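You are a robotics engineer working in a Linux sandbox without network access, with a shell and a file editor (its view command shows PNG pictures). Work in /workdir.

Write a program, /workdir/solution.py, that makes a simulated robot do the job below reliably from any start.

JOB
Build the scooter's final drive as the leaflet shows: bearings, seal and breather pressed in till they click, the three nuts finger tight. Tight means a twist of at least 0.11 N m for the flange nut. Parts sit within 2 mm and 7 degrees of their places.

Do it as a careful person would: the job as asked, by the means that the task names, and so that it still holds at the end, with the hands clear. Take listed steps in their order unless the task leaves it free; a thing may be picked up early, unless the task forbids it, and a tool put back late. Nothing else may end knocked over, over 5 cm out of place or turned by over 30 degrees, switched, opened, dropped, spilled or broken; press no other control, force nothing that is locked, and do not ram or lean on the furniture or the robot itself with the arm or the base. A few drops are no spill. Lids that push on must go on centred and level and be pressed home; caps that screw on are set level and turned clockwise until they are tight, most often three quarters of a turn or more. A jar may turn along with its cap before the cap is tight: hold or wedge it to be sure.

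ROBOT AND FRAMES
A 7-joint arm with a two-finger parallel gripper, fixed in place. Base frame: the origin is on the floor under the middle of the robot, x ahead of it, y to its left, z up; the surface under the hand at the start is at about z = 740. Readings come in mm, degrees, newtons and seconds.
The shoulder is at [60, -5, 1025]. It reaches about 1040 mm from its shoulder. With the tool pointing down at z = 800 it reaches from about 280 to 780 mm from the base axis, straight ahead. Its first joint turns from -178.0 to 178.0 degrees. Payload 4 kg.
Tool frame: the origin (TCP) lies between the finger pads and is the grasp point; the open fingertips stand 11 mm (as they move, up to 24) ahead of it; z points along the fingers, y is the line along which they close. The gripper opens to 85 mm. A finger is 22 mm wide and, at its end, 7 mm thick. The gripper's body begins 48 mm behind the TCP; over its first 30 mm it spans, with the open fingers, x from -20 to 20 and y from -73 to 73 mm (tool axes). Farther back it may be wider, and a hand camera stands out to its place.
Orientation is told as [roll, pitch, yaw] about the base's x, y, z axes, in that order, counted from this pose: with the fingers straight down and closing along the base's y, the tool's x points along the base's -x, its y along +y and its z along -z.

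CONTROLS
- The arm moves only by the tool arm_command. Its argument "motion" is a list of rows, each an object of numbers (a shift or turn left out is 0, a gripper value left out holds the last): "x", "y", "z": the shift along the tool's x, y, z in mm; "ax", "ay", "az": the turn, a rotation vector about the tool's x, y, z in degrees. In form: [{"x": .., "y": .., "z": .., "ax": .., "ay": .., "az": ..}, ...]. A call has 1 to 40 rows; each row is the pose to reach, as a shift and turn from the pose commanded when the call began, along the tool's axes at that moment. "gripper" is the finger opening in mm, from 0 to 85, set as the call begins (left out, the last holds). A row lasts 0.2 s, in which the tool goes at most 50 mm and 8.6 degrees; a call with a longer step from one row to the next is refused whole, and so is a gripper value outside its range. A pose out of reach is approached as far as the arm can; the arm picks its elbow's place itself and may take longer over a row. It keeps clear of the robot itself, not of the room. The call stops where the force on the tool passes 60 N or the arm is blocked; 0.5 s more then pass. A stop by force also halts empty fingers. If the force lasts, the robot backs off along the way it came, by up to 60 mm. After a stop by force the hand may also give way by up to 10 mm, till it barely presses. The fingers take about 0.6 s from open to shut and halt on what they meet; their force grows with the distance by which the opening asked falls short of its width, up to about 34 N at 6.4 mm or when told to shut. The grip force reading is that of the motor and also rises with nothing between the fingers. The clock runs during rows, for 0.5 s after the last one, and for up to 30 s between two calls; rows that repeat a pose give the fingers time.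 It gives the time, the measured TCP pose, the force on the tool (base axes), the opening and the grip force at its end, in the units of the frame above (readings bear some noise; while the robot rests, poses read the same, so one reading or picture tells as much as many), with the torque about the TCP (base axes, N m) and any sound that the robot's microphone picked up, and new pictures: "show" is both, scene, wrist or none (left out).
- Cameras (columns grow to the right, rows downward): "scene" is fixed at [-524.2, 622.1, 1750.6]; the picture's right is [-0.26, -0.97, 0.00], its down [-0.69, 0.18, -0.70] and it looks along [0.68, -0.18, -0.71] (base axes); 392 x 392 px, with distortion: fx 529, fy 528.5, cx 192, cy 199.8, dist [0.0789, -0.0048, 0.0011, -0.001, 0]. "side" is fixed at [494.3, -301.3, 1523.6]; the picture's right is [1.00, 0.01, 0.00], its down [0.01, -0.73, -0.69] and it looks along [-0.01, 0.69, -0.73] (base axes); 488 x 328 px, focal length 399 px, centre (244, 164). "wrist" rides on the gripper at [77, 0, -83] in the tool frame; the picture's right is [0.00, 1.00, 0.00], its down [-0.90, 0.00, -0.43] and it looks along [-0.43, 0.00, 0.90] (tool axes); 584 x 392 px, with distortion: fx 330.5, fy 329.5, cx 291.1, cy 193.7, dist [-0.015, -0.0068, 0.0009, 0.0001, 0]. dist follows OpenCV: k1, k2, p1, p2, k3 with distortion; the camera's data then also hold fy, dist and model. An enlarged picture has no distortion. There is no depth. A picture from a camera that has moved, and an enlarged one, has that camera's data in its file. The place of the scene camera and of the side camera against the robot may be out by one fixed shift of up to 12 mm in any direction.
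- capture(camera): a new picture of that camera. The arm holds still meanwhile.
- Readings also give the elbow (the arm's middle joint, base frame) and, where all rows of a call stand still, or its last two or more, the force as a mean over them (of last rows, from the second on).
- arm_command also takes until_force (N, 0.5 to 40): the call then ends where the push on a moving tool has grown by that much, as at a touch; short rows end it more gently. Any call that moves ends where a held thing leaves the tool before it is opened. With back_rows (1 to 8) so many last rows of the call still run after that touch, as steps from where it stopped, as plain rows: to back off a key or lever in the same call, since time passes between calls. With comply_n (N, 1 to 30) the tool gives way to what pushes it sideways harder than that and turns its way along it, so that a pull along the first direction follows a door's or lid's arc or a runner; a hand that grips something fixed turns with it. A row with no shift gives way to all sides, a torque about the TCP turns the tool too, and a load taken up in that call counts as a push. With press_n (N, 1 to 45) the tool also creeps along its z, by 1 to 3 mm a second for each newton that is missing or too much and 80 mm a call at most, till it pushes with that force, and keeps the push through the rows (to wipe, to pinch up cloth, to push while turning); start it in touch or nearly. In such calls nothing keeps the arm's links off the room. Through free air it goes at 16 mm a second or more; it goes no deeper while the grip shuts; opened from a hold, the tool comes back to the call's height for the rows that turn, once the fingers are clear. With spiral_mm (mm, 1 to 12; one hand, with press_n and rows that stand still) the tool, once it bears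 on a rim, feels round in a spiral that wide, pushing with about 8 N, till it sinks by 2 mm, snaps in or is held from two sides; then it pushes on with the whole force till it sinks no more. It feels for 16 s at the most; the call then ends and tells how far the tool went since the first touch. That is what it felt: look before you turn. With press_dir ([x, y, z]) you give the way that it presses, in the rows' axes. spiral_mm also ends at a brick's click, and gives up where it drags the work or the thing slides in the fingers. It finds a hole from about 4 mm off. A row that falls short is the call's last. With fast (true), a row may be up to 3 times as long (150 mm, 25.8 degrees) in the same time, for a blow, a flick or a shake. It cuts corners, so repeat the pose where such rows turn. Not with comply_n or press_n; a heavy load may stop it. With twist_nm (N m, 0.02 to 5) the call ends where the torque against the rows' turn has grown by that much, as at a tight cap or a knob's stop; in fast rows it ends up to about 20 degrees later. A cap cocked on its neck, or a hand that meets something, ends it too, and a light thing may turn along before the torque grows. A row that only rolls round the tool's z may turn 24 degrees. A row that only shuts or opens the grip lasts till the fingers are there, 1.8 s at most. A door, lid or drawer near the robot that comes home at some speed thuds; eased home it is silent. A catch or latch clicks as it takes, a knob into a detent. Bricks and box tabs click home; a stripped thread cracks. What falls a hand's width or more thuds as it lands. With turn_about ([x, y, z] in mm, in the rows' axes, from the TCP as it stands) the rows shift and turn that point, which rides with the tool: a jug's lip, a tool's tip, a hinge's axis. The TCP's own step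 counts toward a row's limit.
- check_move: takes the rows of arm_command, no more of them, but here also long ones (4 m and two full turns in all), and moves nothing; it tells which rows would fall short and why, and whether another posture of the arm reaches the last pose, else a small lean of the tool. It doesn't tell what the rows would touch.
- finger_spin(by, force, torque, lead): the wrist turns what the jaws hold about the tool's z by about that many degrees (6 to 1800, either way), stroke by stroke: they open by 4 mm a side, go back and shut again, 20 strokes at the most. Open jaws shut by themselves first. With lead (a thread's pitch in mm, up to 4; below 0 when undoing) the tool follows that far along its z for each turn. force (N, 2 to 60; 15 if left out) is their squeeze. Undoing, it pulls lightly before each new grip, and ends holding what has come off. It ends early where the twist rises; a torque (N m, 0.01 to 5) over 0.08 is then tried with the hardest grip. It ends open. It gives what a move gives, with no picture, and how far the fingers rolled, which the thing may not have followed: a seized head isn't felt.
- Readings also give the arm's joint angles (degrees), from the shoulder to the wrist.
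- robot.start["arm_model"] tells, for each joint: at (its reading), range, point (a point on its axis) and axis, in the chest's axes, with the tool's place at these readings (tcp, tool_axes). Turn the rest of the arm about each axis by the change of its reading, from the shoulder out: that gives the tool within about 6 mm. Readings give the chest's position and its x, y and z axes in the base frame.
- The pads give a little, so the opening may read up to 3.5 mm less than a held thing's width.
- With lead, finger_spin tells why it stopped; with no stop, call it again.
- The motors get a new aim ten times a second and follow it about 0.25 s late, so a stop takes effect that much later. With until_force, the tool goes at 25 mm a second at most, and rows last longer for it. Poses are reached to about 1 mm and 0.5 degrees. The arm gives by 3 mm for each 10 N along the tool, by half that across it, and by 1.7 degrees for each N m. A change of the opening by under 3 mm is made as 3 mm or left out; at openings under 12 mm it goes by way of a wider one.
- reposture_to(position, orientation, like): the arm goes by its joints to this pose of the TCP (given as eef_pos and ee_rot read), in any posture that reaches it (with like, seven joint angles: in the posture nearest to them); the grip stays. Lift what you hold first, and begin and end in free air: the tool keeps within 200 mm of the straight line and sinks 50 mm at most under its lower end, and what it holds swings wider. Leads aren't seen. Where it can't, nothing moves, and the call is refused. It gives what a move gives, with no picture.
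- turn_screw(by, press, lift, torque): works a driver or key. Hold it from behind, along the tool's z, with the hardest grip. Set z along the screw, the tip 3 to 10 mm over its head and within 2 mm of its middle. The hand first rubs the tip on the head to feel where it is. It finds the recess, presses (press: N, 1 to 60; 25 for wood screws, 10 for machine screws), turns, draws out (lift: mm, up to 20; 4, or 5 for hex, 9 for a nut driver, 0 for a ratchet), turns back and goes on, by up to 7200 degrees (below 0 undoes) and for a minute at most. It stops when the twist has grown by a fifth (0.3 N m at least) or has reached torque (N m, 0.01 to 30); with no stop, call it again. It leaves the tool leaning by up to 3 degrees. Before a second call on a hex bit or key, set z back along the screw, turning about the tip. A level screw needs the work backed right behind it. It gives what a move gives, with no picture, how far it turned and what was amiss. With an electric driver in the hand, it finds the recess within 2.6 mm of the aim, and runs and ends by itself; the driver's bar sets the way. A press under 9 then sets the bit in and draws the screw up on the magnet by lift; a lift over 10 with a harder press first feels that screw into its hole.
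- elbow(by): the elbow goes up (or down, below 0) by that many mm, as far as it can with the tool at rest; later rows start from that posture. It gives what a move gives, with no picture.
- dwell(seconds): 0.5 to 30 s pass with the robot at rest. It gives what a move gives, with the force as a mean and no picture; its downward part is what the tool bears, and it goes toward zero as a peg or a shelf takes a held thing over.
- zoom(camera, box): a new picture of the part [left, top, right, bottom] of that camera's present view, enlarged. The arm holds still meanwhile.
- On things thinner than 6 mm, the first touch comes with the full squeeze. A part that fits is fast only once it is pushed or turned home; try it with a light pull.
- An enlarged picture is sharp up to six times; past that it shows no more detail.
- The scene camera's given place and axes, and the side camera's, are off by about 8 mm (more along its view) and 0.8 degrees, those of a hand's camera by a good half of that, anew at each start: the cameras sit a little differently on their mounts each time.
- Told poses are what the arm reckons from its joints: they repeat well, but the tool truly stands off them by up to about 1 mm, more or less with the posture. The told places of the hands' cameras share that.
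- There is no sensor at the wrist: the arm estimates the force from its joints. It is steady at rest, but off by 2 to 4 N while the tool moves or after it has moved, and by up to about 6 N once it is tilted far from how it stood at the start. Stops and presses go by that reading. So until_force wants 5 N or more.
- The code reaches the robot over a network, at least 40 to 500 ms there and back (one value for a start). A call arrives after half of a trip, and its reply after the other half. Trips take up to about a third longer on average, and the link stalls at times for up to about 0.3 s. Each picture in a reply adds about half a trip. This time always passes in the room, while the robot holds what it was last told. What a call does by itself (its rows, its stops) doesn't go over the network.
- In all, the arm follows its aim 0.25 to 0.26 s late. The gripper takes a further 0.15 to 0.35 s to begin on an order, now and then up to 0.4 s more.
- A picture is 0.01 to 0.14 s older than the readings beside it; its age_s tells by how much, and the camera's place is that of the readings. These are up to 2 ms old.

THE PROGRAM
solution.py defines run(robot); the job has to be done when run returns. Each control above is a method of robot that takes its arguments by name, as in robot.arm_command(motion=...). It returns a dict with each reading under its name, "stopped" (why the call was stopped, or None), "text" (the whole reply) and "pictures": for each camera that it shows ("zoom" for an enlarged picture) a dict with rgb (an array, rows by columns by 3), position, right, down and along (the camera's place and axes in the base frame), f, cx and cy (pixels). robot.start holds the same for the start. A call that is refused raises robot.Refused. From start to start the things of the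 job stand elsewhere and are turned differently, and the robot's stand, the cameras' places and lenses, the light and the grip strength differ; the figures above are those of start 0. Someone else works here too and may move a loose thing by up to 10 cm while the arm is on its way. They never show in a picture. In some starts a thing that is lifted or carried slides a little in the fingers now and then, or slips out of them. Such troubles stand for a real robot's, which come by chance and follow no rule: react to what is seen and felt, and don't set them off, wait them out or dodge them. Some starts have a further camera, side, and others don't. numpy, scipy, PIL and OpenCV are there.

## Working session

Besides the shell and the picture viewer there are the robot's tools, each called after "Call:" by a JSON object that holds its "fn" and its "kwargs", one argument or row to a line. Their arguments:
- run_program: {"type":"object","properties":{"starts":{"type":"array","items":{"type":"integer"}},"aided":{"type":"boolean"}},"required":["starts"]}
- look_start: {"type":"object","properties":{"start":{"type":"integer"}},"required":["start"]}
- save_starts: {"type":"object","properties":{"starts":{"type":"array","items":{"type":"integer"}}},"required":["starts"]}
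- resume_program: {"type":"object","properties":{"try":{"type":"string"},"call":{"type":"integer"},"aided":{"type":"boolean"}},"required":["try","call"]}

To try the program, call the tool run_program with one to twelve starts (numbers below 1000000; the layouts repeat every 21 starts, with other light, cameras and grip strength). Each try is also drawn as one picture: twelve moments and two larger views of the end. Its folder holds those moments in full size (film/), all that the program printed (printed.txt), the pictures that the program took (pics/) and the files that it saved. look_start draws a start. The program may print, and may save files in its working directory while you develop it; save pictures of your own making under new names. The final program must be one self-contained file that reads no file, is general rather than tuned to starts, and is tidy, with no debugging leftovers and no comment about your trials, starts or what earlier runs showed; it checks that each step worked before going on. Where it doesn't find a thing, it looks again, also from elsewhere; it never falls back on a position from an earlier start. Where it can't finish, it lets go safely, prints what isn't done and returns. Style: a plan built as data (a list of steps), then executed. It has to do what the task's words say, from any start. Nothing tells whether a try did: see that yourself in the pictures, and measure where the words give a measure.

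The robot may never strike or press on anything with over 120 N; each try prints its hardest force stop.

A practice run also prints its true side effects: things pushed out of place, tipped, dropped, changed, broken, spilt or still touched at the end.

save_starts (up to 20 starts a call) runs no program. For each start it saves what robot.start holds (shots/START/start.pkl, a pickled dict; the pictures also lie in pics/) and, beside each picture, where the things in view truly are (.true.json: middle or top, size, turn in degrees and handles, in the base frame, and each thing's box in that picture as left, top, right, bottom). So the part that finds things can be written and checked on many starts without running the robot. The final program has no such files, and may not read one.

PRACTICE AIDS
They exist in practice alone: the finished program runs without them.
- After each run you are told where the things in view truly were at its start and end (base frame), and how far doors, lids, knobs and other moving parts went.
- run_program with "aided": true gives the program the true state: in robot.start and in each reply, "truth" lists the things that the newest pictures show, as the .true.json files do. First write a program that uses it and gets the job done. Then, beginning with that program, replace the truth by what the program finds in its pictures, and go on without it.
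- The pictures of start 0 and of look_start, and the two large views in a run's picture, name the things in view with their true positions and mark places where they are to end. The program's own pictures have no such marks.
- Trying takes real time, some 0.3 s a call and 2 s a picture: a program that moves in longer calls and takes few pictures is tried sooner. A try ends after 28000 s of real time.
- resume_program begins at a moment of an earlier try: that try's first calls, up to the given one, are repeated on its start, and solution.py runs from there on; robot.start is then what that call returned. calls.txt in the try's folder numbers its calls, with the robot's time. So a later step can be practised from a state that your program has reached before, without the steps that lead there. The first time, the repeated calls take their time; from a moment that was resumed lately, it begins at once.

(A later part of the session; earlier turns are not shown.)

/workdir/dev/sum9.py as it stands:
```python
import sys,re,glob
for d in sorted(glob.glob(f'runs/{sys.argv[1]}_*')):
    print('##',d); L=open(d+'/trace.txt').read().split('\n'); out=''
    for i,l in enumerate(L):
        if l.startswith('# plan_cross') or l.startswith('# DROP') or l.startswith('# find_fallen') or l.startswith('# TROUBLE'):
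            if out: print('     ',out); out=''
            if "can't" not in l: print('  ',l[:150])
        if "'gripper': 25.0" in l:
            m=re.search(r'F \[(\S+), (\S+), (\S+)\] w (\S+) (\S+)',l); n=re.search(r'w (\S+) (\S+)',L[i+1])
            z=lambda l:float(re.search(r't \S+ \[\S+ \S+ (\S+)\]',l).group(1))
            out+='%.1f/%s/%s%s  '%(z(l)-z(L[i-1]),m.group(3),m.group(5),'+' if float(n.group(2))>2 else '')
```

Call:
{"fn": "run_program", "kwargs": {
  "starts": [0,5,7,10,13,16,19],
  "aided": true
}}

```text
start 0: the program ran to its end; ended at 850 s after 265 calls; force stops 0; side effects: none; picture: runs/039_start0/film.png
truly, at the start (base frame, mm): gear case on its stand middle [498.0, 455.0, 783.0], turned -42.0 degrees; dark countershaft middle [605.0, 301.0, 770.0], turned -45.0 degrees; long output shaft middle [654.0, 251.0, 785.0], turned -45.0 degrees; golden input shaft middle [668.0, 210.0, 769.0], turned -150.0 degrees; large final gear middle [542.0, 219.0, 754.0], turned -45.0 degrees; smaller counter gear middle [587.0, 100.0, 752.0], turned 132.0 degrees; bronze collar middle [801.0, 238.0, 748.0], turned -134.0 degrees; countershaft washer middle [753.0, 152.0, 752.0], turned -45.0 degrees; case dowel middle [705.0, 104.0, 755.0], turned -45.0 degrees; case dowel middle [663.0, 62.0, 755.0], turned -45.0 degrees; green case gasket middle [177.0, 551.0, 752.0], turned -52.0 degrees; gear case cover middle [293.0, 641.0, 774.0], turned -52.0 degrees; ball bearing middle [653.0, 349.0, 749.0], turned -45.0 degrees; ball bearing middle [681.0, 301.0, 749.0], turned 168.0 degrees; ball bearing middle [752.0, 250.0, 749.0], turned -45.0 degrees; flange nut middle [239.0, 772.0, 750.0], turned -52.0 degrees
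truly, at the end (base frame, mm): gear case on its stand middle [498.0, 455.0, 783.0], turned -42.0 degrees; dark countershaft middle [605.0, 301.0, 770.0], turned -45.0 degrees; long output shaft middle [654.0, 251.0, 785.0], turned -45.0 degrees; golden input shaft middle [668.0, 210.0, 769.0], turned -150.0 degrees; large final gear middle [542.0, 219.0, 754.0], turned -45.0 degrees; smaller counter gear middle [587.0, 100.0, 752.0], turned 132.0 degrees; bronze collar middle [802.0, 238.0, 748.0], turned -134.0 degrees; countershaft washer middle [591.0, 366.0, 747.0], turned -12.0 degrees; case dowel middle [705.0, 104.0, 755.0], turned -46.0 degrees; case dowel middle [662.0, 62.0, 755.0], turned -51.0 degrees; green case gasket middle [177.0, 551.0, 752.0], turned -52.0 degrees; gear case cover middle [293.0, 641.0, 774.0], turned -52.0 degrees; ball bearing middle [653.0, 349.0, 749.0], turned -45.0 degrees; ball bearing middle [681.0, 300.0, 749.0], turned 168.0 degrees; ball bearing middle [752.0, 249.0, 749.0], turned -45.0 degrees; flange nut middle [239.0, 772.0, 750.0], turned -52.0 degrees
9 dropped
Mishap with the washer: dropped.
9 the fingers missed the washer
Mishap with the washer: the fingers missed the washer.
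9 the fingers missed the washer
Mishap with the washer: the fingers missed the washer.
9 the fingers missed the washer
Mishap with the washer: the fingers missed the washer.
9 the fingers missed the washer
Mishap with the washer: the fingers missed the washer.
9 the fingers missed the washer
Mishap with the washer: the fingers missed the washer.
9 the fingers missed the washer
Mishap with the washer: the fingers missed the washer.
9 the fingers missed the washer
Mishap with the washer: the fingers missed the washer.
9 the part slipped out of the fingers
Mishap with the washer: the part slipped out of the fingers.
FAILED washer

start 5: the program ran to its end; ended at 688 s after 293 calls; force stops 0; side effects: none; picture: runs/039_start5/film.png
truly, at the start (base frame, mm): gear case on its stand middle [525.0, 287.0, 783.0], turned 42.0 degrees; dark countershaft middle [605.0, 159.0, 770.0], turned -45.0 degrees; long output shaft middle [654.0, 110.0, 785.0], turned -45.0 degrees; golden input shaft middle [704.0, 60.0, 770.0], turned -45.0 degrees; large final gear middle [542.0, 78.0, 754.0], turned -45.0 degrees; smaller counter gear middle [663.0, 0.0, 752.0], turned 47.0 degrees; bronze collar middle [827.0, 124.0, 744.0], turned 39.0 degrees; countershaft washer middle [753.0, 11.0, 752.0], turned -45.0 degrees; case dowel middle [705.0, -37.0, 755.0], turned -45.0 degrees; case dowel middle [663.0, -80.0, 755.0], turned -45.0 degrees; green case gasket middle [198.0, 423.0, 752.0], turned -38.0 degrees; gear case cover middle [308.0, 528.0, 774.0], turned 147.0 degrees; ball bearing middle [793.0, 224.0, 745.0], turned -49.0 degrees; ball bearing middle [677.0, 170.0, 749.0], turned -126.0 degrees; ball bearing middle [752.0, 108.0, 749.0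], turned -45.0 degrees; flange nut middle [204.0, 653.0, 750.0], turned -38.0 degrees
truly, at the end (base frame, mm): gear case on its stand middle [525.0, 287.0, 783.0], turned 42.0 degrees; dark countershaft middle [605.0, 159.0, 770.0], turned -45.0 degrees; long output shaft middle [654.0, 110.0, 785.0], turned -45.0 degrees; golden input shaft middle [704.0, 60.0, 770.0], turned -45.0 degrees; large final gear middle [542.0, 78.0, 754.0], turned -45.0 degrees; smaller counter gear middle [663.0, 0.0, 752.0], turned 47.0 degrees; bronze collar middle [827.0, 124.0, 744.0], turned 39.0 degrees; countershaft washer middle [758.0, 12.0, 752.0], turned -85.0 degrees; case dowel middle [705.0, -37.0, 755.0], turned -45.0 degrees; case dowel middle [663.0, -80.0, 755.0], turned -45.0 degrees; green case gasket middle [198.0, 423.0, 752.0], turned -38.0 degrees; gear case cover middle [308.0, 528.0, 774.0], turned 147.0 degrees; ball bearing middle [793.0, 224.0, 745.0], turned -49.0 degrees; ball bearing middle [678.0, 170.0, 749.0], turned -126.0 degrees; ball bearing middle [752.0, 108.0, 749.0], turned -45.0 degrees; flange nut middle [204.0, 653.0, 750.0], turned -38.0 degrees
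9 dropped
Mishap with the washer: dropped.
9 the washer had to be set on its stand again
Mishap with the washer: the washer had to be set on its stand again.
9 dropped
Mishap with the washer: dropped.
9 the fingers missed the washer
Mishap with the washer: the fingers missed the washer.
9 dropped
Mishap with the washer: dropped.
9 the washer had to be set on its stand again
Mishap with the washer: the washer had to be set on its stand again.
RECOVERED

start 7: the program ran to its end; ended at 818 s after 357 calls; force stops 0; side effects: none; picture: runs/039_start7/film.png
truly, at the start (base frame, mm): gear case on its stand middle [623.0, -35.0, 783.0], turned 104.0 degrees; dark countershaft middle [590.0, -215.0, 770.0], turned -90.0 degrees; long output shaft middle [590.0, -285.0, 785.0], turned -90.0 degrees; golden input shaft middle [590.0, -355.0, 770.0], turned -90.0 degrees; large final gear middle [488.0, -228.0, 754.0], turned -90.0 degrees; smaller counter gear middle [488.0, -332.0, 752.0], turned -90.0 degrees; bronze collar middle [728.0, -199.0, 744.0], turned -73.0 degrees; countershaft washer middle [590.0, -425.0, 752.0], turned -90.0 degrees; case dowel middle [522.0, -425.0, 755.0], turned -90.0 degrees; case dowel middle [462.0, -425.0, 755.0], turned -90.0 degrees; green case gasket middle [462.0, 275.0, 752.0], turned -90.0 degrees; gear case cover middle [609.0, 275.0, 774.0], turned -90.0 degrees; ball bearing middle [724.0, -368.0, 745.0], turned -70.0 degrees; ball bearing middle [658.0, -285.0, 749.0], turned -90.0 degrees; ball bearing middle [643.0, -377.0, 749.0], turned -47.0 degrees; flange nut middle [647.0, 410.0, 750.0], turned -90.0 degrees
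truly, at the end (base frame, mm): gear case on its stand middle [623.0, -35.0, 783.0], turned 104.0 degrees; dark countershaft middle [590.0, -215.0, 770.0], turned -90.0 degrees; long output shaft middle [590.0, -285.0, 785.0], turned -90.0 degrees; golden input shaft middle [590.0, -355.0, 770.0], turned -90.0 degrees; large final gear middle [488.0, -228.0, 754.0], turned -90.0 degrees; smaller counter gear middle [488.0, -332.0, 752.0], turned -90.0 degrees; bronze collar middle [728.0, -199.0, 744.0], turned -73.0 degrees; countershaft washer middle [673.0, -155.0, 741.0], turned -112.0 degrees; case dowel middle [522.0, -425.0, 755.0], turned -90.0 degrees; case dowel middle [462.0, -425.0, 755.0], turned -90.0 degrees; green case gasket middle [462.0, 275.0, 752.0], turned -90.0 degrees; gear case cover middle [609.0, 275.0, 774.0], turned -90.0 degrees; ball bearing middle [724.0, -368.0, 745.0], turned -70.0 degrees; ball bearing middle [658.0, -285.0, 749.0], turned -90.0 degrees; ball bearing middle [643.0, -377.0, 749.0], turned -48.0 degrees; flange nut middle [647.0, 410.0, 750.0], turned -90.0 degrees
9 dropped
Mishap with the washer: dropped.
9 the washer is no longer where it was
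Mishap with the washer: the washer is no longer where it was.
9 the part slipped out of the fingers
Mishap with the washer: the part slipped out of the fingers.
9 the washer is no longer where it was
Mishap with the washer: the washer is no longer where it was.
9 the washer had to be set on its stand again
Mishap with the washer: the washer had to be set on its stand again.
9 dropped
Mishap with the washer: dropped.
9 the washer had to be set on its stand again
Mishap with the washer: the washer had to be set on its stand again.
9 dropped
Mishap with the washer: dropped.
9 the fingers missed the washer
Mishap with the washer: the fingers missed the washer.
FAILED washer

start 10: the program ran to its end; ended at 765 s after 270 calls; force stops 0; side effects: none; picture: runs/039_start10/film.png
truly, at the start (base frame, mm): gear case on its stand middle [389.0, 407.0, 783.0], turned -38.0 degrees; dark countershaft middle [499.0, 265.0, 770.0], turned -45.0 degrees; long output shaft middle [548.0, 216.0, 785.0], turned -45.0 degrees; golden input shaft middle [416.0, 101.0, 769.0], turned -100.0 degrees; large final gear middle [436.0, 184.0, 754.0], turned -45.0 degrees; smaller counter gear middle [503.0, 78.0, 752.0], turned -101.0 degrees; bronze collar middle [738.0, 278.0, 744.0], turned 61.0 degrees; countershaft washer middle [647.0, 117.0, 752.0], turned -45.0 degrees; case dowel middle [599.0, 69.0, 755.0], turned -45.0 degrees; case dowel middle [556.0, 26.0, 755.0], turned -45.0 degrees; green case gasket middle [75.0, 503.0, 752.0], turned -44.0 degrees; gear case cover middle [177.0, 608.0, 774.0], turned -44.0 degrees; ball bearing middle [699.0, 333.0, 745.0], turned -50.0 degrees; ball bearing middle [568.0, 162.0, 749.0], turned 119.0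 degrees; ball bearing middle [646.0, 214.0, 749.0], turned -45.0 degrees; flange nut middle [106.0, 730.0, 750.0], turned -44.0 degrees
truly, at the end (base frame, mm): gear case on its stand middle [389.0, 407.0, 783.0], turned -38.0 degrees; dark countershaft middle [499.0, 265.0, 770.0], turned -45.0 degrees; long output shaft middle [548.0, 216.0, 785.0], turned -45.0 degrees; golden input shaft middle [417.0, 101.0, 769.0], turned -100.0 degrees; large final gear middle [436.0, 184.0, 754.0], turned -45.0 degrees; smaller counter gear middle [503.0, 79.0, 752.0], turned -101.0 degrees; bronze collar middle [738.0, 278.0, 744.0], turned 61.0 degrees; countershaft washer middle [649.0, 117.0, 752.0], turned -19.0 degrees; case dowel middle [599.0, 69.0, 755.0], turned -45.0 degrees; case dowel middle [556.0, 26.0, 755.0], turned -45.0 degrees; green case gasket middle [75.0, 503.0, 752.0], turned -44.0 degrees; gear case cover middle [177.0, 608.0, 774.0], turned -44.0 degrees; ball bearing middle [699.0, 333.0, 745.0], turned -50.0 degrees; ball bearing middle [568.0, 162.0, 749.0], turned 119.0 degrees; ball bearing middle [646.0, 214.0, 749.0], turned -45.0 degrees; flange nut middle [106.0, 730.0, 750.0], turned -44.0 degrees
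9 dropped
Mishap with the washer: dropped.
9 the part slipped out of the fingers
Mishap with the washer: the part slipped out of the fingers.
9 the fingers missed the washer
Mishap with the washer: the fingers missed the washer.
9 the washer had to be set on its stand again
Mishap with the washer: the washer had to be set on its stand again.
9 dropped
Mishap with the washer: dropped.
9 dropped
Mishap with the washer: dropped.
RECOVERED

start 13: the program ran to its end; ended at 735 s after 291 calls; force stops 0; side effects: none; picture: runs/039_start13/film.png
truly, at the start (base frame, mm): gear case on its stand middle [461.0, 414.0, 783.0], turned -54.0 degrees; dark countershaft middle [563.0, 256.0, 770.0], turned -44.0 degrees; long output shaft middle [614.0, 207.0, 785.0], turned -44.0 degrees; golden input shaft middle [664.0, 158.0, 770.0], turned -44.0 degrees; large final gear middle [502.0, 173.0, 754.0], turned -44.0 degrees; smaller counter gear middle [564.0, 41.0, 752.0], turned -2.0 degrees; bronze collar middle [833.0, 305.0, 744.0], turned 41.0 degrees; countershaft washer middle [714.0, 110.0, 752.0], turned -44.0 degrees; case dowel middle [667.0, 61.0, 755.0], turned -44.0 degrees; case dowel middle [626.0, 18.0, 755.0], turned -44.0 degrees; green case gasket middle [144.0, 532.0, 752.0], turned -43.0 degrees; gear case cover middle [244.0, 640.0, 774.0], turned -43.0 degrees; ball bearing middle [611.0, 332.0, 749.0], turned 6.0 degrees; ball bearing middle [661.0, 256.0, 749.0], turned -44.0 degrees; ball bearing middle [711.0, 207.0, 749.0], turned -44.0 degrees; flange nut middle [133.0, 720.0, 750.0], turned -43.0 degrees
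truly, at the end (base frame, mm): gear case on its stand middle [461.0, 414.0, 783.0], turned -54.0 degrees; dark countershaft middle [563.0, 256.0, 770.0], turned -44.0 degrees; long output shaft middle [614.0, 207.0, 785.0], turned -44.0 degrees; golden input shaft middle [664.0, 158.0, 770.0], turned -44.0 degrees; large final gear middle [502.0, 173.0, 754.0], turned -44.0 degrees; smaller counter gear middle [564.0, 41.0, 752.0], turned -2.0 degrees; bronze collar middle [833.0, 305.0, 744.0], turned 41.0 degrees; countershaft washer middle [716.0, 112.0, 752.0], turned -174.0 degrees; case dowel middle [667.0, 61.0, 755.0], turned -44.0 degrees; case dowel middle [626.0, 18.0, 755.0], turned -44.0 degrees; green case gasket middle [144.0, 532.0, 752.0], turned -43.0 degrees; gear case cover middle [244.0, 640.0, 774.0], turned -43.0 degrees; ball bearing middle [611.0, 332.0, 749.0], turned 6.0 degrees; ball bearing middle [661.0, 256.0, 749.0], turned -44.0 degrees; ball bearing middle [711.0, 207.0, 749.0], turned -44.0 degrees; flange nut middle [133.0, 720.0, 750.0], turned -43.0 degrees
9 dropped
Mishap with the washer: dropped.
9 the washer is no longer where it was
Mishap with the washer: the washer is no longer where it was.
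9 the washer is no longer where it was
Mishap with the washer: the washer is no longer where it was.
9 the washer had to be set on its stand again
Mishap with the washer: the washer had to be set on its stand again.
9 dropped
Mishap with the washer: dropped.
9 the washer had to be set on its stand again
Mishap with the washer: the washer had to be set on its stand again.
9 dropped
Mishap with the washer: dropped.
RECOVERED

start 16: the program ran to its end; ended at 514 s after 246 calls; force stops 0; side effects: none; picture: runs/039_start16/film.png
truly, at the start (base frame, mm): gear case on its stand middle [464.0, 427.0, 783.0], turned -48.0 degrees; dark countershaft middle [569.0, 265.0, 770.0], turned -45.0 degrees; long output shaft middle [619.0, 216.0, 785.0], turned -45.0 degrees; golden input shaft middle [579.0, 23.0, 769.0], turned -122.0 degrees; large final gear middle [506.0, 184.0, 754.0], turned -45.0 degrees; smaller counter gear middle [622.0, 96.0, 752.0], turned 43.0 degrees; bronze collar middle [750.0, 301.0, 744.0], turned 81.0 degrees; countershaft washer middle [718.0, 117.0, 752.0], turned -45.0 degrees; case dowel middle [670.0, 69.0, 755.0], turned -45.0 degrees; green case gasket middle [153.0, 528.0, 752.0], turned -41.0 degrees; gear case cover middle [248.0, 639.0, 774.0], turned -41.0 degrees; ball bearing middle [617.0, 313.0, 749.0], turned -45.0 degrees; ball bearing middle [532.0, 78.0, 749.0], turned -112.0 degrees; ball bearing middle [716.0, 214.0, 749.0], turned -45.0 degrees; flange nut middle [170.0, 757.0, 750.0], turned -41.0 degrees; flange nut middle [134.0, 715.0, 750.0], turned -41.0 degrees
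truly, at the end (base frame, mm): gear case on its stand middle [464.0, 427.0, 783.0], turned -48.0 degrees; dark countershaft middle [570.0, 265.0, 770.0], turned -45.0 degrees; long output shaft middle [619.0, 216.0, 785.0], turned -45.0 degrees; golden input shaft middle [579.0, 23.0, 769.0], turned -122.0 degrees; large final gear middle [507.0, 184.0, 754.0], turned -45.0 degrees; smaller counter gear middle [623.0, 96.0, 752.0], turned 43.0 degrees; bronze collar middle [750.0, 301.0, 744.0], turned 81.0 degrees; countershaft washer middle [723.0, 120.0, 752.0], turned 61.0 degrees; case dowel middle [670.0, 69.0, 755.0], turned -45.0 degrees; case dowel middle [627.0, 26.0, 755.0], turned -45.0 degrees; green case gasket middle [153.0, 528.0, 752.0], turned -41.0 degrees; gear case cover middle [248.0, 639.0, 774.0], turned -41.0 degrees; ball bearing middle [618.0, 313.0, 749.0], turned -45.0 degrees; ball bearing middle [532.0, 78.0, 749.0], turned -112.0 degrees; ball bearing middle [658.0, 193.0, 749.0], turned -42.0 degrees; flange nut middle [170.0, 757.0, 750.0], turned -41.0 degrees
9 dropped
Mishap with the washer: dropped.
9 dropped
Mishap with the washer: dropped.
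9 the washer had to be set on its stand again
Mishap with the washer: the washer had to be set on its stand again.
9 dropped
Mishap with the washer: dropped.
9 the washer had to be set on its stand again
Mishap with the washer: the washer had to be set on its stand again.
RECOVERED

start 19: the program ran to its end; ended at 428 s after 188 calls; force stops 0; side effects: none; picture: runs/039_start19/film.png
truly, at the start (base frame, mm): gear case on its stand middle [373.0, 425.0, 783.0], turned 31.0 degrees; dark countershaft middle [479.0, 256.0, 770.0], turned -42.0 degrees; long output shaft middle [531.0, 209.0, 785.0], turned -42.0 degrees; golden input shaft middle [582.0, 162.0, 770.0], turned -42.0 degrees; large final gear middle [420.0, 172.0, 754.0], turned -42.0 degrees; smaller counter gear middle [497.0, 102.0, 752.0], turned -42.0 degrees; bronze collar middle [741.0, 294.0, 744.0], turned 5.0 degrees; countershaft washer middle [634.0, 114.0, 752.0], turned -42.0 degrees; case dowel middle [588.0, 64.0, 755.0], turned -42.0 degrees; case dowel middle [548.0, 20.0, 755.0], turned -42.0 degrees; green case gasket middle [72.0, 499.0, 752.0], turned -41.0 degrees; gear case cover middle [200.0, 586.0, 774.0], turned 139.0 degrees; ball bearing middle [524.0, 306.0, 749.0], turned -42.0 degrees; ball bearing middle [576.0, 259.0, 749.0], turned -42.0 degrees; ball bearing middle [628.0, 212.0, 749.0], turned -42.0 degrees; flange nut middle [89.0, 728.0, 750.0], turned -41.0 degrees
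truly, at the end (base frame, mm): gear case on its stand middle [373.0, 425.0, 783.0], turned 31.0 degrees; dark countershaft middle [479.0, 256.0, 770.0], turned -42.0 degrees; long output shaft middle [531.0, 209.0, 785.0], turned -42.0 degrees; golden input shaft middle [582.0, 162.0, 770.0], turned -42.0 degrees; large final gear middle [420.0, 172.0, 754.0], turned -42.0 degrees; smaller counter gear middle [497.0, 102.0, 752.0], turned -42.0 degrees; bronze collar middle [741.0, 294.0, 744.0], turned 5.0 degrees; countershaft washer middle [635.0, 116.0, 752.0], turned -90.0 degrees; case dowel middle [588.0, 64.0, 755.0], turned -42.0 degrees; case dowel middle [548.0, 20.0, 755.0], turned -42.0 degrees; green case gasket middle [72.0, 499.0, 752.0], turned -41.0 degrees; gear case cover middle [200.0, 586.0, 774.0], turned 139.0 degrees; ball bearing middle [524.0, 306.0, 749.0], turned -42.0 degrees; ball bearing middle [576.0, 259.0, 749.0], turned -42.0 degrees; ball bearing middle [628.0, 212.0, 749.0], turned -42.0 degrees; flange nut middle [89.0, 728.0, 750.0], turned -41.0 degrees
9 dropped
Mishap with the washer: dropped.
9 the washer had to be set on its stand again
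Mishap with the washer: the washer had to be set on its stand again.
9 dropped
Mishap with the washer: dropped.
9 the washer had to be set on its stand again
Mishap with the washer: the washer had to be set on its stand again.
9 dropped
Mishap with the washer: dropped.
9 the washer had to be set on its stand again
Mishap with the washer: the washer had to be set on its stand again.
RECOVERED
```

```bash
cd /workdir && python3 dev/sum9.py 039 | cut -c1-150
```

```text
## runs/039_start0
   # DROP washer [591.02 358.43 875.26]
   # TROUBLE dropped
   # find_fallen (([592.7, 356.4, 750.7], 41, 135), 'case', [136.0, -9.0, 9.0]) cpu 37
   # plan_cross_grasp (array([ 34., 641., 769., -79.,   1.,   0.]), np.float64(27.8), 'room 19.1', 'low 4.9') cpu 1
   # TROUBLE the fingers missed the washer
   # find_fallen (([592.1, 358.9, 749.2], 33, 135), 'case', [134.0, -8.0, 8.0]) cpu 37
   # plan_cross_grasp (array([ 34., 642., 764., -79.,  -2.,   0.]), np.float64(27.8), 'room -1.9', 'low -0.7') cpu 8
   # TROUBLE the fingers missed the washer
   # find_fallen (([591.8, 359.9, 749.6], 33, 136), 'case', [133.0, -7.0, 8.0]) cpu 35
   # plan_cross_grasp (array([ 34., 642., 764., -78.,  -2.,   0.]), np.float64(27.8), 'room -2.5', 'low -0.2') cpu 8
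   # TROUBLE the fingers missed the washer
   # find_fallen (([591.8, 360.0, 748.9], 31, 134), 'case', [133.0, -7.0, 8.0]) cpu 35
   # plan_cross_grasp (array([ 34., 642., 764., -80.,   1.,   0.]), np.float64(27.8), 'room -2.9', 'low -0.7') cpu 8
   # TROUBLE the fingers missed the washer
   # find_fallen (([591.6, 360.4, 749.1], 33, 137), 'case', [132.0, -7.0, 8.0]) cpu 34
   # plan_cross_grasp (array([ 34., 642., 764., -77.,  -2.,   0.]), np.float64(27.8), 'room -3.2', 'low -0.7') cpu 8
   # TROUBLE the fingers missed the washer
   # find_fallen (([591.4, 361.0, 749.1], 31, 136), 'case', [132.0, -7.0, 8.0]) cpu 33
   # plan_cross_grasp (array([ 34., 642., 764., -78.,   1.,   0.]), np.float64(27.8), 'room -3.4', 'low -0.7') cpu 8
   # TROUBLE the fingers missed the washer
   # find_fallen (([591.1, 361.4, 748.6], 28, 130), 'case', [131.0, -7.0, 7.0]) cpu 33
   # plan_cross_grasp (array([ 34., 638., 767.,  68.,   0.,  14.]), np.float64(27.8), 'room -2.7', 'low -2.9') cpu 8
   # TROUBLE the fingers missed the washer
   # find_fallen (([593.5, 364.1, 748.5], 29, 134), 'case', [131.0, -3.0, 7.0]) cpu 35
   # plan_cross_grasp (array([ 34., 648., 767., -67.,  -2.,   7.]), np.float64(27.8), 'room -2.1', 'low -0.6') cpu 8
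   # TROUBLE the part slipped out of the fingers
## runs/039_start10
   # DROP washer [512.27 332.28 874.34]
   # TROUBLE dropped
   # find_fallen (([510.5, 332.5, 750.8], 27, -44), 'case', [142.0, 16.0, 10.0]) cpu 37
   # plan_cross_grasp (array([ 36., 560., 770., -80.,  -2.,   0.]), np.float64(27.8), 'room 10.8', 'low 6.0') cpu 7
   # TROUBLE the part slipped out of the fingers
   # find_fallen (([509.5, 332.6, 751.3], 28, -44), 'case', [141.0, 16.0, 11.0]) cpu 35
   # plan_cross_grasp (array([ 37., 557., 770., -68.,   3.,  -7.]), np.float64(27.8), 'room -1.4', 'low 3.1') cpu 10
   # TROUBLE the fingers missed the washer
   # find_fallen (([567.2, 280.1, 745.7], 1, -150), 'case', [219.0, 9.0, 5.0]) cpu 33
   # plan_cross_grasp (array([  30.,  581.,  773., -105.,   42.,   -0.]), 28, 'room 5.4', 'low 8.8') cpu 0
      0.5/5.2/7.8+  
   # TROUBLE the washer had to be set on its stand again
   # DROP washer [571.58 332.46 874.34]
   # TROUBLE dropped
   # find_fallen (([570.3, 331.2, 748.8], 18, -130), 'case', [190.0, 52.0, 8.0]) cpu 25
   # plan_cross_grasp (array([ 33., 602., 768.,  17.,  -2.,   0.]), np.float64(27.8), 'room 4.9', 'low 4.0') cpu 7
   # find_fallen (([649.0, 115.8, 752.6], 1, 132), 'case', [384.0, -70.0, 12.0]) cpu 19
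   # DROP washer [656.9  125.79 874.34]
   # TROUBLE dropped
   # find_fallen (([656.5, 125.0, 749.8], 24, 39), 'case', [384.0, -59.0, 9.0]) cpu 21
   # plan_cross_grasp (array([ 12., 609., 768.,  27.,   1.,   0.]), np.float64(27.8), 'room 33.6', 'low 5.0') cpu 2
   # find_fallen (([649.1, 116.1, 751.6], 3, -18), 'case', [384.0, -70.0, 11.0]) cpu 20
## runs/039_start13
   # DROP washer [589.91 394.37 874.21]
   # TROUBLE dropped
   # find_fallen (([595.2, 398.1, 741.6], 1, 153), 'case', [91.0, 100.0, 1.0]) cpu 30
   # plan_cross_grasp (array([ 36., 665., 769.,  69.,  42.,   0.]), 28, 'room 2.0', 'low 4.6') cpu 0
      0.5/5.9/7.1  
   # TROUBLE the washer is no longer where it was
   # find_fallen (([594.3, 397.9, 740.8], 3, -34), 'case', [91.0, 99.0, 1.0]) cpu 27
   # plan_cross_grasp (array([ 36., 664., 769.,  69.,  42.,   0.]), 28, 'room 1.6', 'low 4.6') cpu 0
      0.5/4.4/5.1  
   # TROUBLE the washer is no longer where it was
   # find_fallen (([594.2, 397.8, 741.4], 1, 144), 'case', [91.0, 99.0, 1.0]) cpu 27
   # plan_cross_grasp (array([ 36., 664., 769.,  69.,  42.,   0.]), 28, 'room 1.5', 'low 4.6') cpu 0
      0.4/4.8/5.7+  
   # TROUBLE the washer had to be set on its stand again
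   # DROP washer [549.23 319.13 874.21]
   # TROUBLE dropped
   # find_fallen (([541.2, 329.1, 740.7], 2, -4), 'case', [116.0, 16.0, 0.0]) cpu 32
   # plan_cross_grasp (array([ 34., 582., 769.,  86.,  42.,   0.]), 28, 'room 3.7', 'low 4.6') cpu 0
      0.2/5.2/6.8  1.0/6.9/6.7  0.7/5.9/7.3+  
   # TROUBLE the washer had to be set on its stand again
   # DROP washer [730.09 115.66 874.21]
   # TROUBLE dropped
   # find_fallen (([729.0, 115.8, 750.0], 22, 16), 'case', [398.0, 45.0, 10.0]) cpu 22
   # plan_cross_grasp (array([ 10., 678., 769.,   6.,   3.,   0.]), np.float64(27.8), 'room 17.1', 'low 4.9') cpu 1
   # find_fallen (([716.6, 112.1, 752.0], 1, 78), 'case', [394.0, 32.0, 12.0]) cpu 24
## runs/039_start16
   # DROP washer [679.02 159.47 874.97]
   # TROUBLE dropped
   # find_fallen (([676.8, 159.1, 754.2], 38, -43), 'case', [343.0, -19.0, 13.0]) cpu 29
   # plan_cross_grasp (array([ 14., 637., 773., -57.,   2.,   0.]), np.float64(27.8), 'room 17.3', 'low 8.7') cpu 0
   # find_fallen (([719.4, 118.8, 752.6], 3, 109), 'case', [401.0, -14.0, 12.0]) cpu 23
   # DROP washer [683.11 269.9  874.97]
   # TROUBLE dropped
   # find_fallen (([681.5, 270.2, 745.7], 3, 91), 'case', [263.0, 58.0, 5.0]) cpu 26
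   # plan_cross_grasp (array([ 24., 676., 774., -69.,  42.,  -0.]), 28, 'room 5.4', 'low 8.8') cpu 0
      0.5/7.6/1.3  1.3/8.5/3.6  0.6/7.3/3.4  1.0/7.8/4.5  
   # plan_cross_grasp (array([ 24., 677., 774., -84.,  42.,  -0.]), 28, 'room 5.4', 'low 8.8') cpu 0
      0.3/6.4/8.8+  
   # TROUBLE the washer had to be set on its stand again
   # DROP washer [662.15 185.77 874.97]
   # TROUBLE dropped
   # find_fallen (([660.6, 186.3, 757.2], 3, -38), 'case', [311.0, -13.0, 16.0]) cpu 31
   # plan_cross_grasp (array([ 17., 623., 781.,  58.,  42.,  -0.]), 28, 'room 5.4', 'low 15.7') cpu 0
      0.3/6.1/6.2  0.2/6.5/5.5  0.4/7.8/4.4  0.6/7.8/5.3+  
   # TROUBLE the washer had to be set on its stand again
## runs/039_start19
   # DROP washer [460.67 330.8  874.67]
   # TROUBLE dropped
   # find_fallen (([461.2, 331.3, 741.5], 4, -6), 'case', [27.0, -126.0, 1.0]) cpu 27
   # plan_cross_grasp (array([ 39., 519., 770.,  82.,  42.,   0.]), 28, 'room 4.9', 'low 4.6') cpu 0
      0.4/7.5/5.1+  
   # TROUBLE the washer had to be set on its stand again
   # DROP washer [535.44 382.57 874.67]
   # TROUBLE dropped
   # find_fallen (([533.1, 383.5, 741.7], 4, 153), 'case', [116.0, -118.0, 1.0]) cpu 26
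   # plan_cross_grasp (array([ 39., 605., 770.,  51.,  42.,   0.]), 28, 'room 5.4', 'low 4.6') cpu 0
      0.6/5.7/5.8+  
   # TROUBLE the washer had to be set on its stand again
   # DROP washer [494.67 368.23 874.67]
   # TROUBLE dropped
   # find_fallen (([498.0, 365.3, 741.8], 3, -50), 'case', [76.0, -115.0, 1.0]) cpu 26
   # plan_cross_grasp (array([ 39., 569., 770.,  81.,  42.,  -0.]), 28, 'room 5.4', 'low 4.6') cpu 0
      0.5/5.9/6.0+  
   # TROUBLE the washer had to be set on its stand again
## runs/039_start5
   # DROP washer [644.1  218.25 875.14]
   # TROUBLE dropped
   # find_fallen (([641.2, 222.9, 745.9], 0, 165), 'case', [43.0, -125.0, 5.0]) cpu 30
   # plan_cross_grasp (array([ 21., 622., 775.,  39.,  32.,   0.]), 28, 'room 5.4', 'low 8.9') cpu 0
      1.3/4.4/2.1  1.0/4.4/1.7  1.2/5.6/2.8  0.5/6.0/2.7  
   # plan_cross_grasp (array([ 21., 624., 775.,  84.,  32.,   0.]), 28, 'room 5.5', 'low 8.9') cpu 0
      1.0/5.8/4.5  1.2/5.7/3.5  1.5/4.9/3.4  1.0/5.2/5.1  
   # plan_cross_grasp (array([ 21., 625., 775., -36.,  32.,  -0.]), 28, 'room 2.6', 'low 8.9') cpu 0
      0.3/6.4/8.4  1.3/5.6/4.9  0.6/6.3/7.5+  
   # TROUBLE the washer had to be set on its stand again
   # DROP washer [693.45 236.39 875.14]
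   # TROUBLE dropped
   # find_fallen (([692.3, 233.8, 750.1], 39, 44), 'case', [88.0, -151.0, 9.0]) cpu 27
   # plan_cross_grasp (array([ 20., 674., 769.,  24.,   1.,   0.]), np.float64(27.8), 'room 3.6', 'low 4.5') cpu 0
   # TROUBLE the fingers missed the washer
   # find_fallen (([698.7, 235.0, 748.3], 28, 42), 'case', [94.0, -155.0, 7.0]) cpu 26
   # plan_cross_grasp (array([ 20., 685., 764.,  22.,   7.,   0.]), np.float64(27.8), 'room -1.1', 'low -1.5') cpu 2
   # find_fallen (([756.3, 11.5, 753.5], 1, 48), 'case', [-14.0, -359.0, 12.0]) cpu 23
   # DROP washer [632.98 215.07 875.14]
   # TROUBLE dropped
   # find_fallen (([633.9, 209.3, 745.9], 0, 171), 'case', [28.0, -130.0, 5.0]) cpu 30
   # plan_cross_grasp (array([ 20., 610., 775.,  40.,  32.,   0.]), 28, 'room 5.4', 'low 8.9') cpu 0
      0.6/8.4/7.1+  
   # TROUBLE the washer had to be set on its stand again
## runs/039_start7
   # DROP washer [ 665.09 -185.23  874.88]
   # TROUBLE dropped
   # find_fallen (([663.0, -189.6, 745.8], 3, -61), 'case', [-159.0, -1.0, 5.0]) cpu 30
   # plan_cross_grasp (array([-18., 631., 775.,  48.,  32.,   0.]), 28, 'room 5.5', 'low 8.9') cpu 0
      -0.2/4.6/3.1  
   # plan_cross_grasp (array([-18., 633., 775., 108.,  32.,   0.]), 28, 'room 5.4', 'low 8.9') cpu 0
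      1.3/5.3/2.4  
   # TROUBLE the washer is no longer where it was
   # find_fallen (([663.7, -189.8, 745.9], 2, -91), 'case', [-160.0, -1.0, 5.0]) cpu 29
   # plan_cross_grasp (array([-18., 632., 775.,  48.,  32.,   0.]), 28, 'room 5.5', 'low 8.9') cpu 0
      -0.2/4.8/2.3  
   # plan_cross_grasp (array([-18., 633., 775., 108.,  32.,   0.]), 28, 'room 5.4', 'low 8.9') cpu 0
      0.5/5.5/6.6  1.7/4.8/4.2  0.8/5.3/9.1+  
   # TROUBLE the part slipped out of the fingers
   # find_fallen (([545.8, -409.0, 746.5], 3, 72), 'case', [-343.0, 167.0, 6.0]) cpu 26
   # plan_cross_grasp (array([-41., 632., 774.,  56.,  42.,   0.]), 28, 'room 5.4', 'low 8.8') cpu 0
      1.2/7.9/2.7  1.0/6.4/9.1  1.1/8.0/1.8  0.5/7.5/7.5  
   # plan_cross_grasp (array([-40., 636., 774., -80.,  42.,  -0.]), 28, 'room 5.4', 'low 8.8') cpu 0
      1.1/5.6/5.6  0.8/5.5/5.6  1.5/5.9/2.8  
   # TROUBLE the washer is no longer where it was
   # find_fallen (([549.1, -412.4, 745.4], 2, -83), 'case', [-347.0, 165.0, 5.0]) cpu 26
   # plan_cross_grasp (array([-41., 636., 774.,  56.,  42.,   0.]), 28, 'room 5.4', 'low 8.8') cpu 0
      0.8/6.8/5.6  0.4/7.7/6.2  0.4/7.1/12.6+  
   # TROUBLE the washer had to be set on its stand again
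   # DROP washer [ 672.18 -172.56  874.88]
   # TROUBLE dropped
   # find_fallen (([671.3, -172.5, 752.6], 2, -81), 'case', [-145.0, -13.0, 12.0]) cpu 27
   # plan_cross_grasp (array([-16., 632., 781.,  61.,  42.,   0.]), 28, 'room 5.4', 'low 15.7') cpu 0
      0.0/2.5/10.9+  
   # TROUBLE the washer had to be set on its stand again
   # DROP washer [ 674.53 -158.95  874.88]
   # TROUBLE dropped
   # find_fallen (([673.5, -157.6, 747.2], 26, 94), 'case', [-131.0, -19.0, 6.0]) cpu 31
   # plan_cross_grasp (array([-14., 633., 766., -71.,   1.,   0.]), np.float64(27.8), 'room 14.2', 'low 1.9') cpu 7
   # TROUBLE the fingers missed the washer
```

```bash
cd /workdir && cp -r dev dev_bak10; cp dev/lib.py solution.py && md5sum solution.py dev/lib.py dev_bak9/lib.py && python3 -m py_compile solution.py && wc -l solution.py && tail -30 solution.py
```

```text
b5e58e8fdfd4c18c40357f1d49650c57  solution.py
b5e58e8fdfd4c18c40357f1d49650c57  dev/lib.py
08c898f84c08d43e023435679c09296a  dev_bak9/lib.py
2083 solution.py
                print(f"Mishap with the {step.name}: {trouble}.")
                mishap = trouble
            else:
                yaw = yaw_of(inv(self.case) @ self.placed.pose)
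                self.built[step.name], self.placed = Part(step.kind, pose_of(step.place, yaw)), None
                return
        raise mishap

    def withdraw(self):
        """Set down what is still held and raise the hand clear."""
        try:
            if self.arm.holding:
                self.put_back()
            if self.case is not None:
                self.get_clear()
                self.travel(self.station(bearing_of(self.case[:3, 3])))
        except Trouble as trouble:
            print(f"The hand could not withdraw: {trouble}.")


def run(robot):
    job = Job(robot)
    try:
        job.get_ready()
        for step in PLAN:
            job.do(step)
    except MISHAPS as trouble:
        left = ", ".join(step.name for step in PLAN if step.name not in job.built)
        print(f"Stopped because {trouble}. Not done: {left}.")
    job.withdraw()
```

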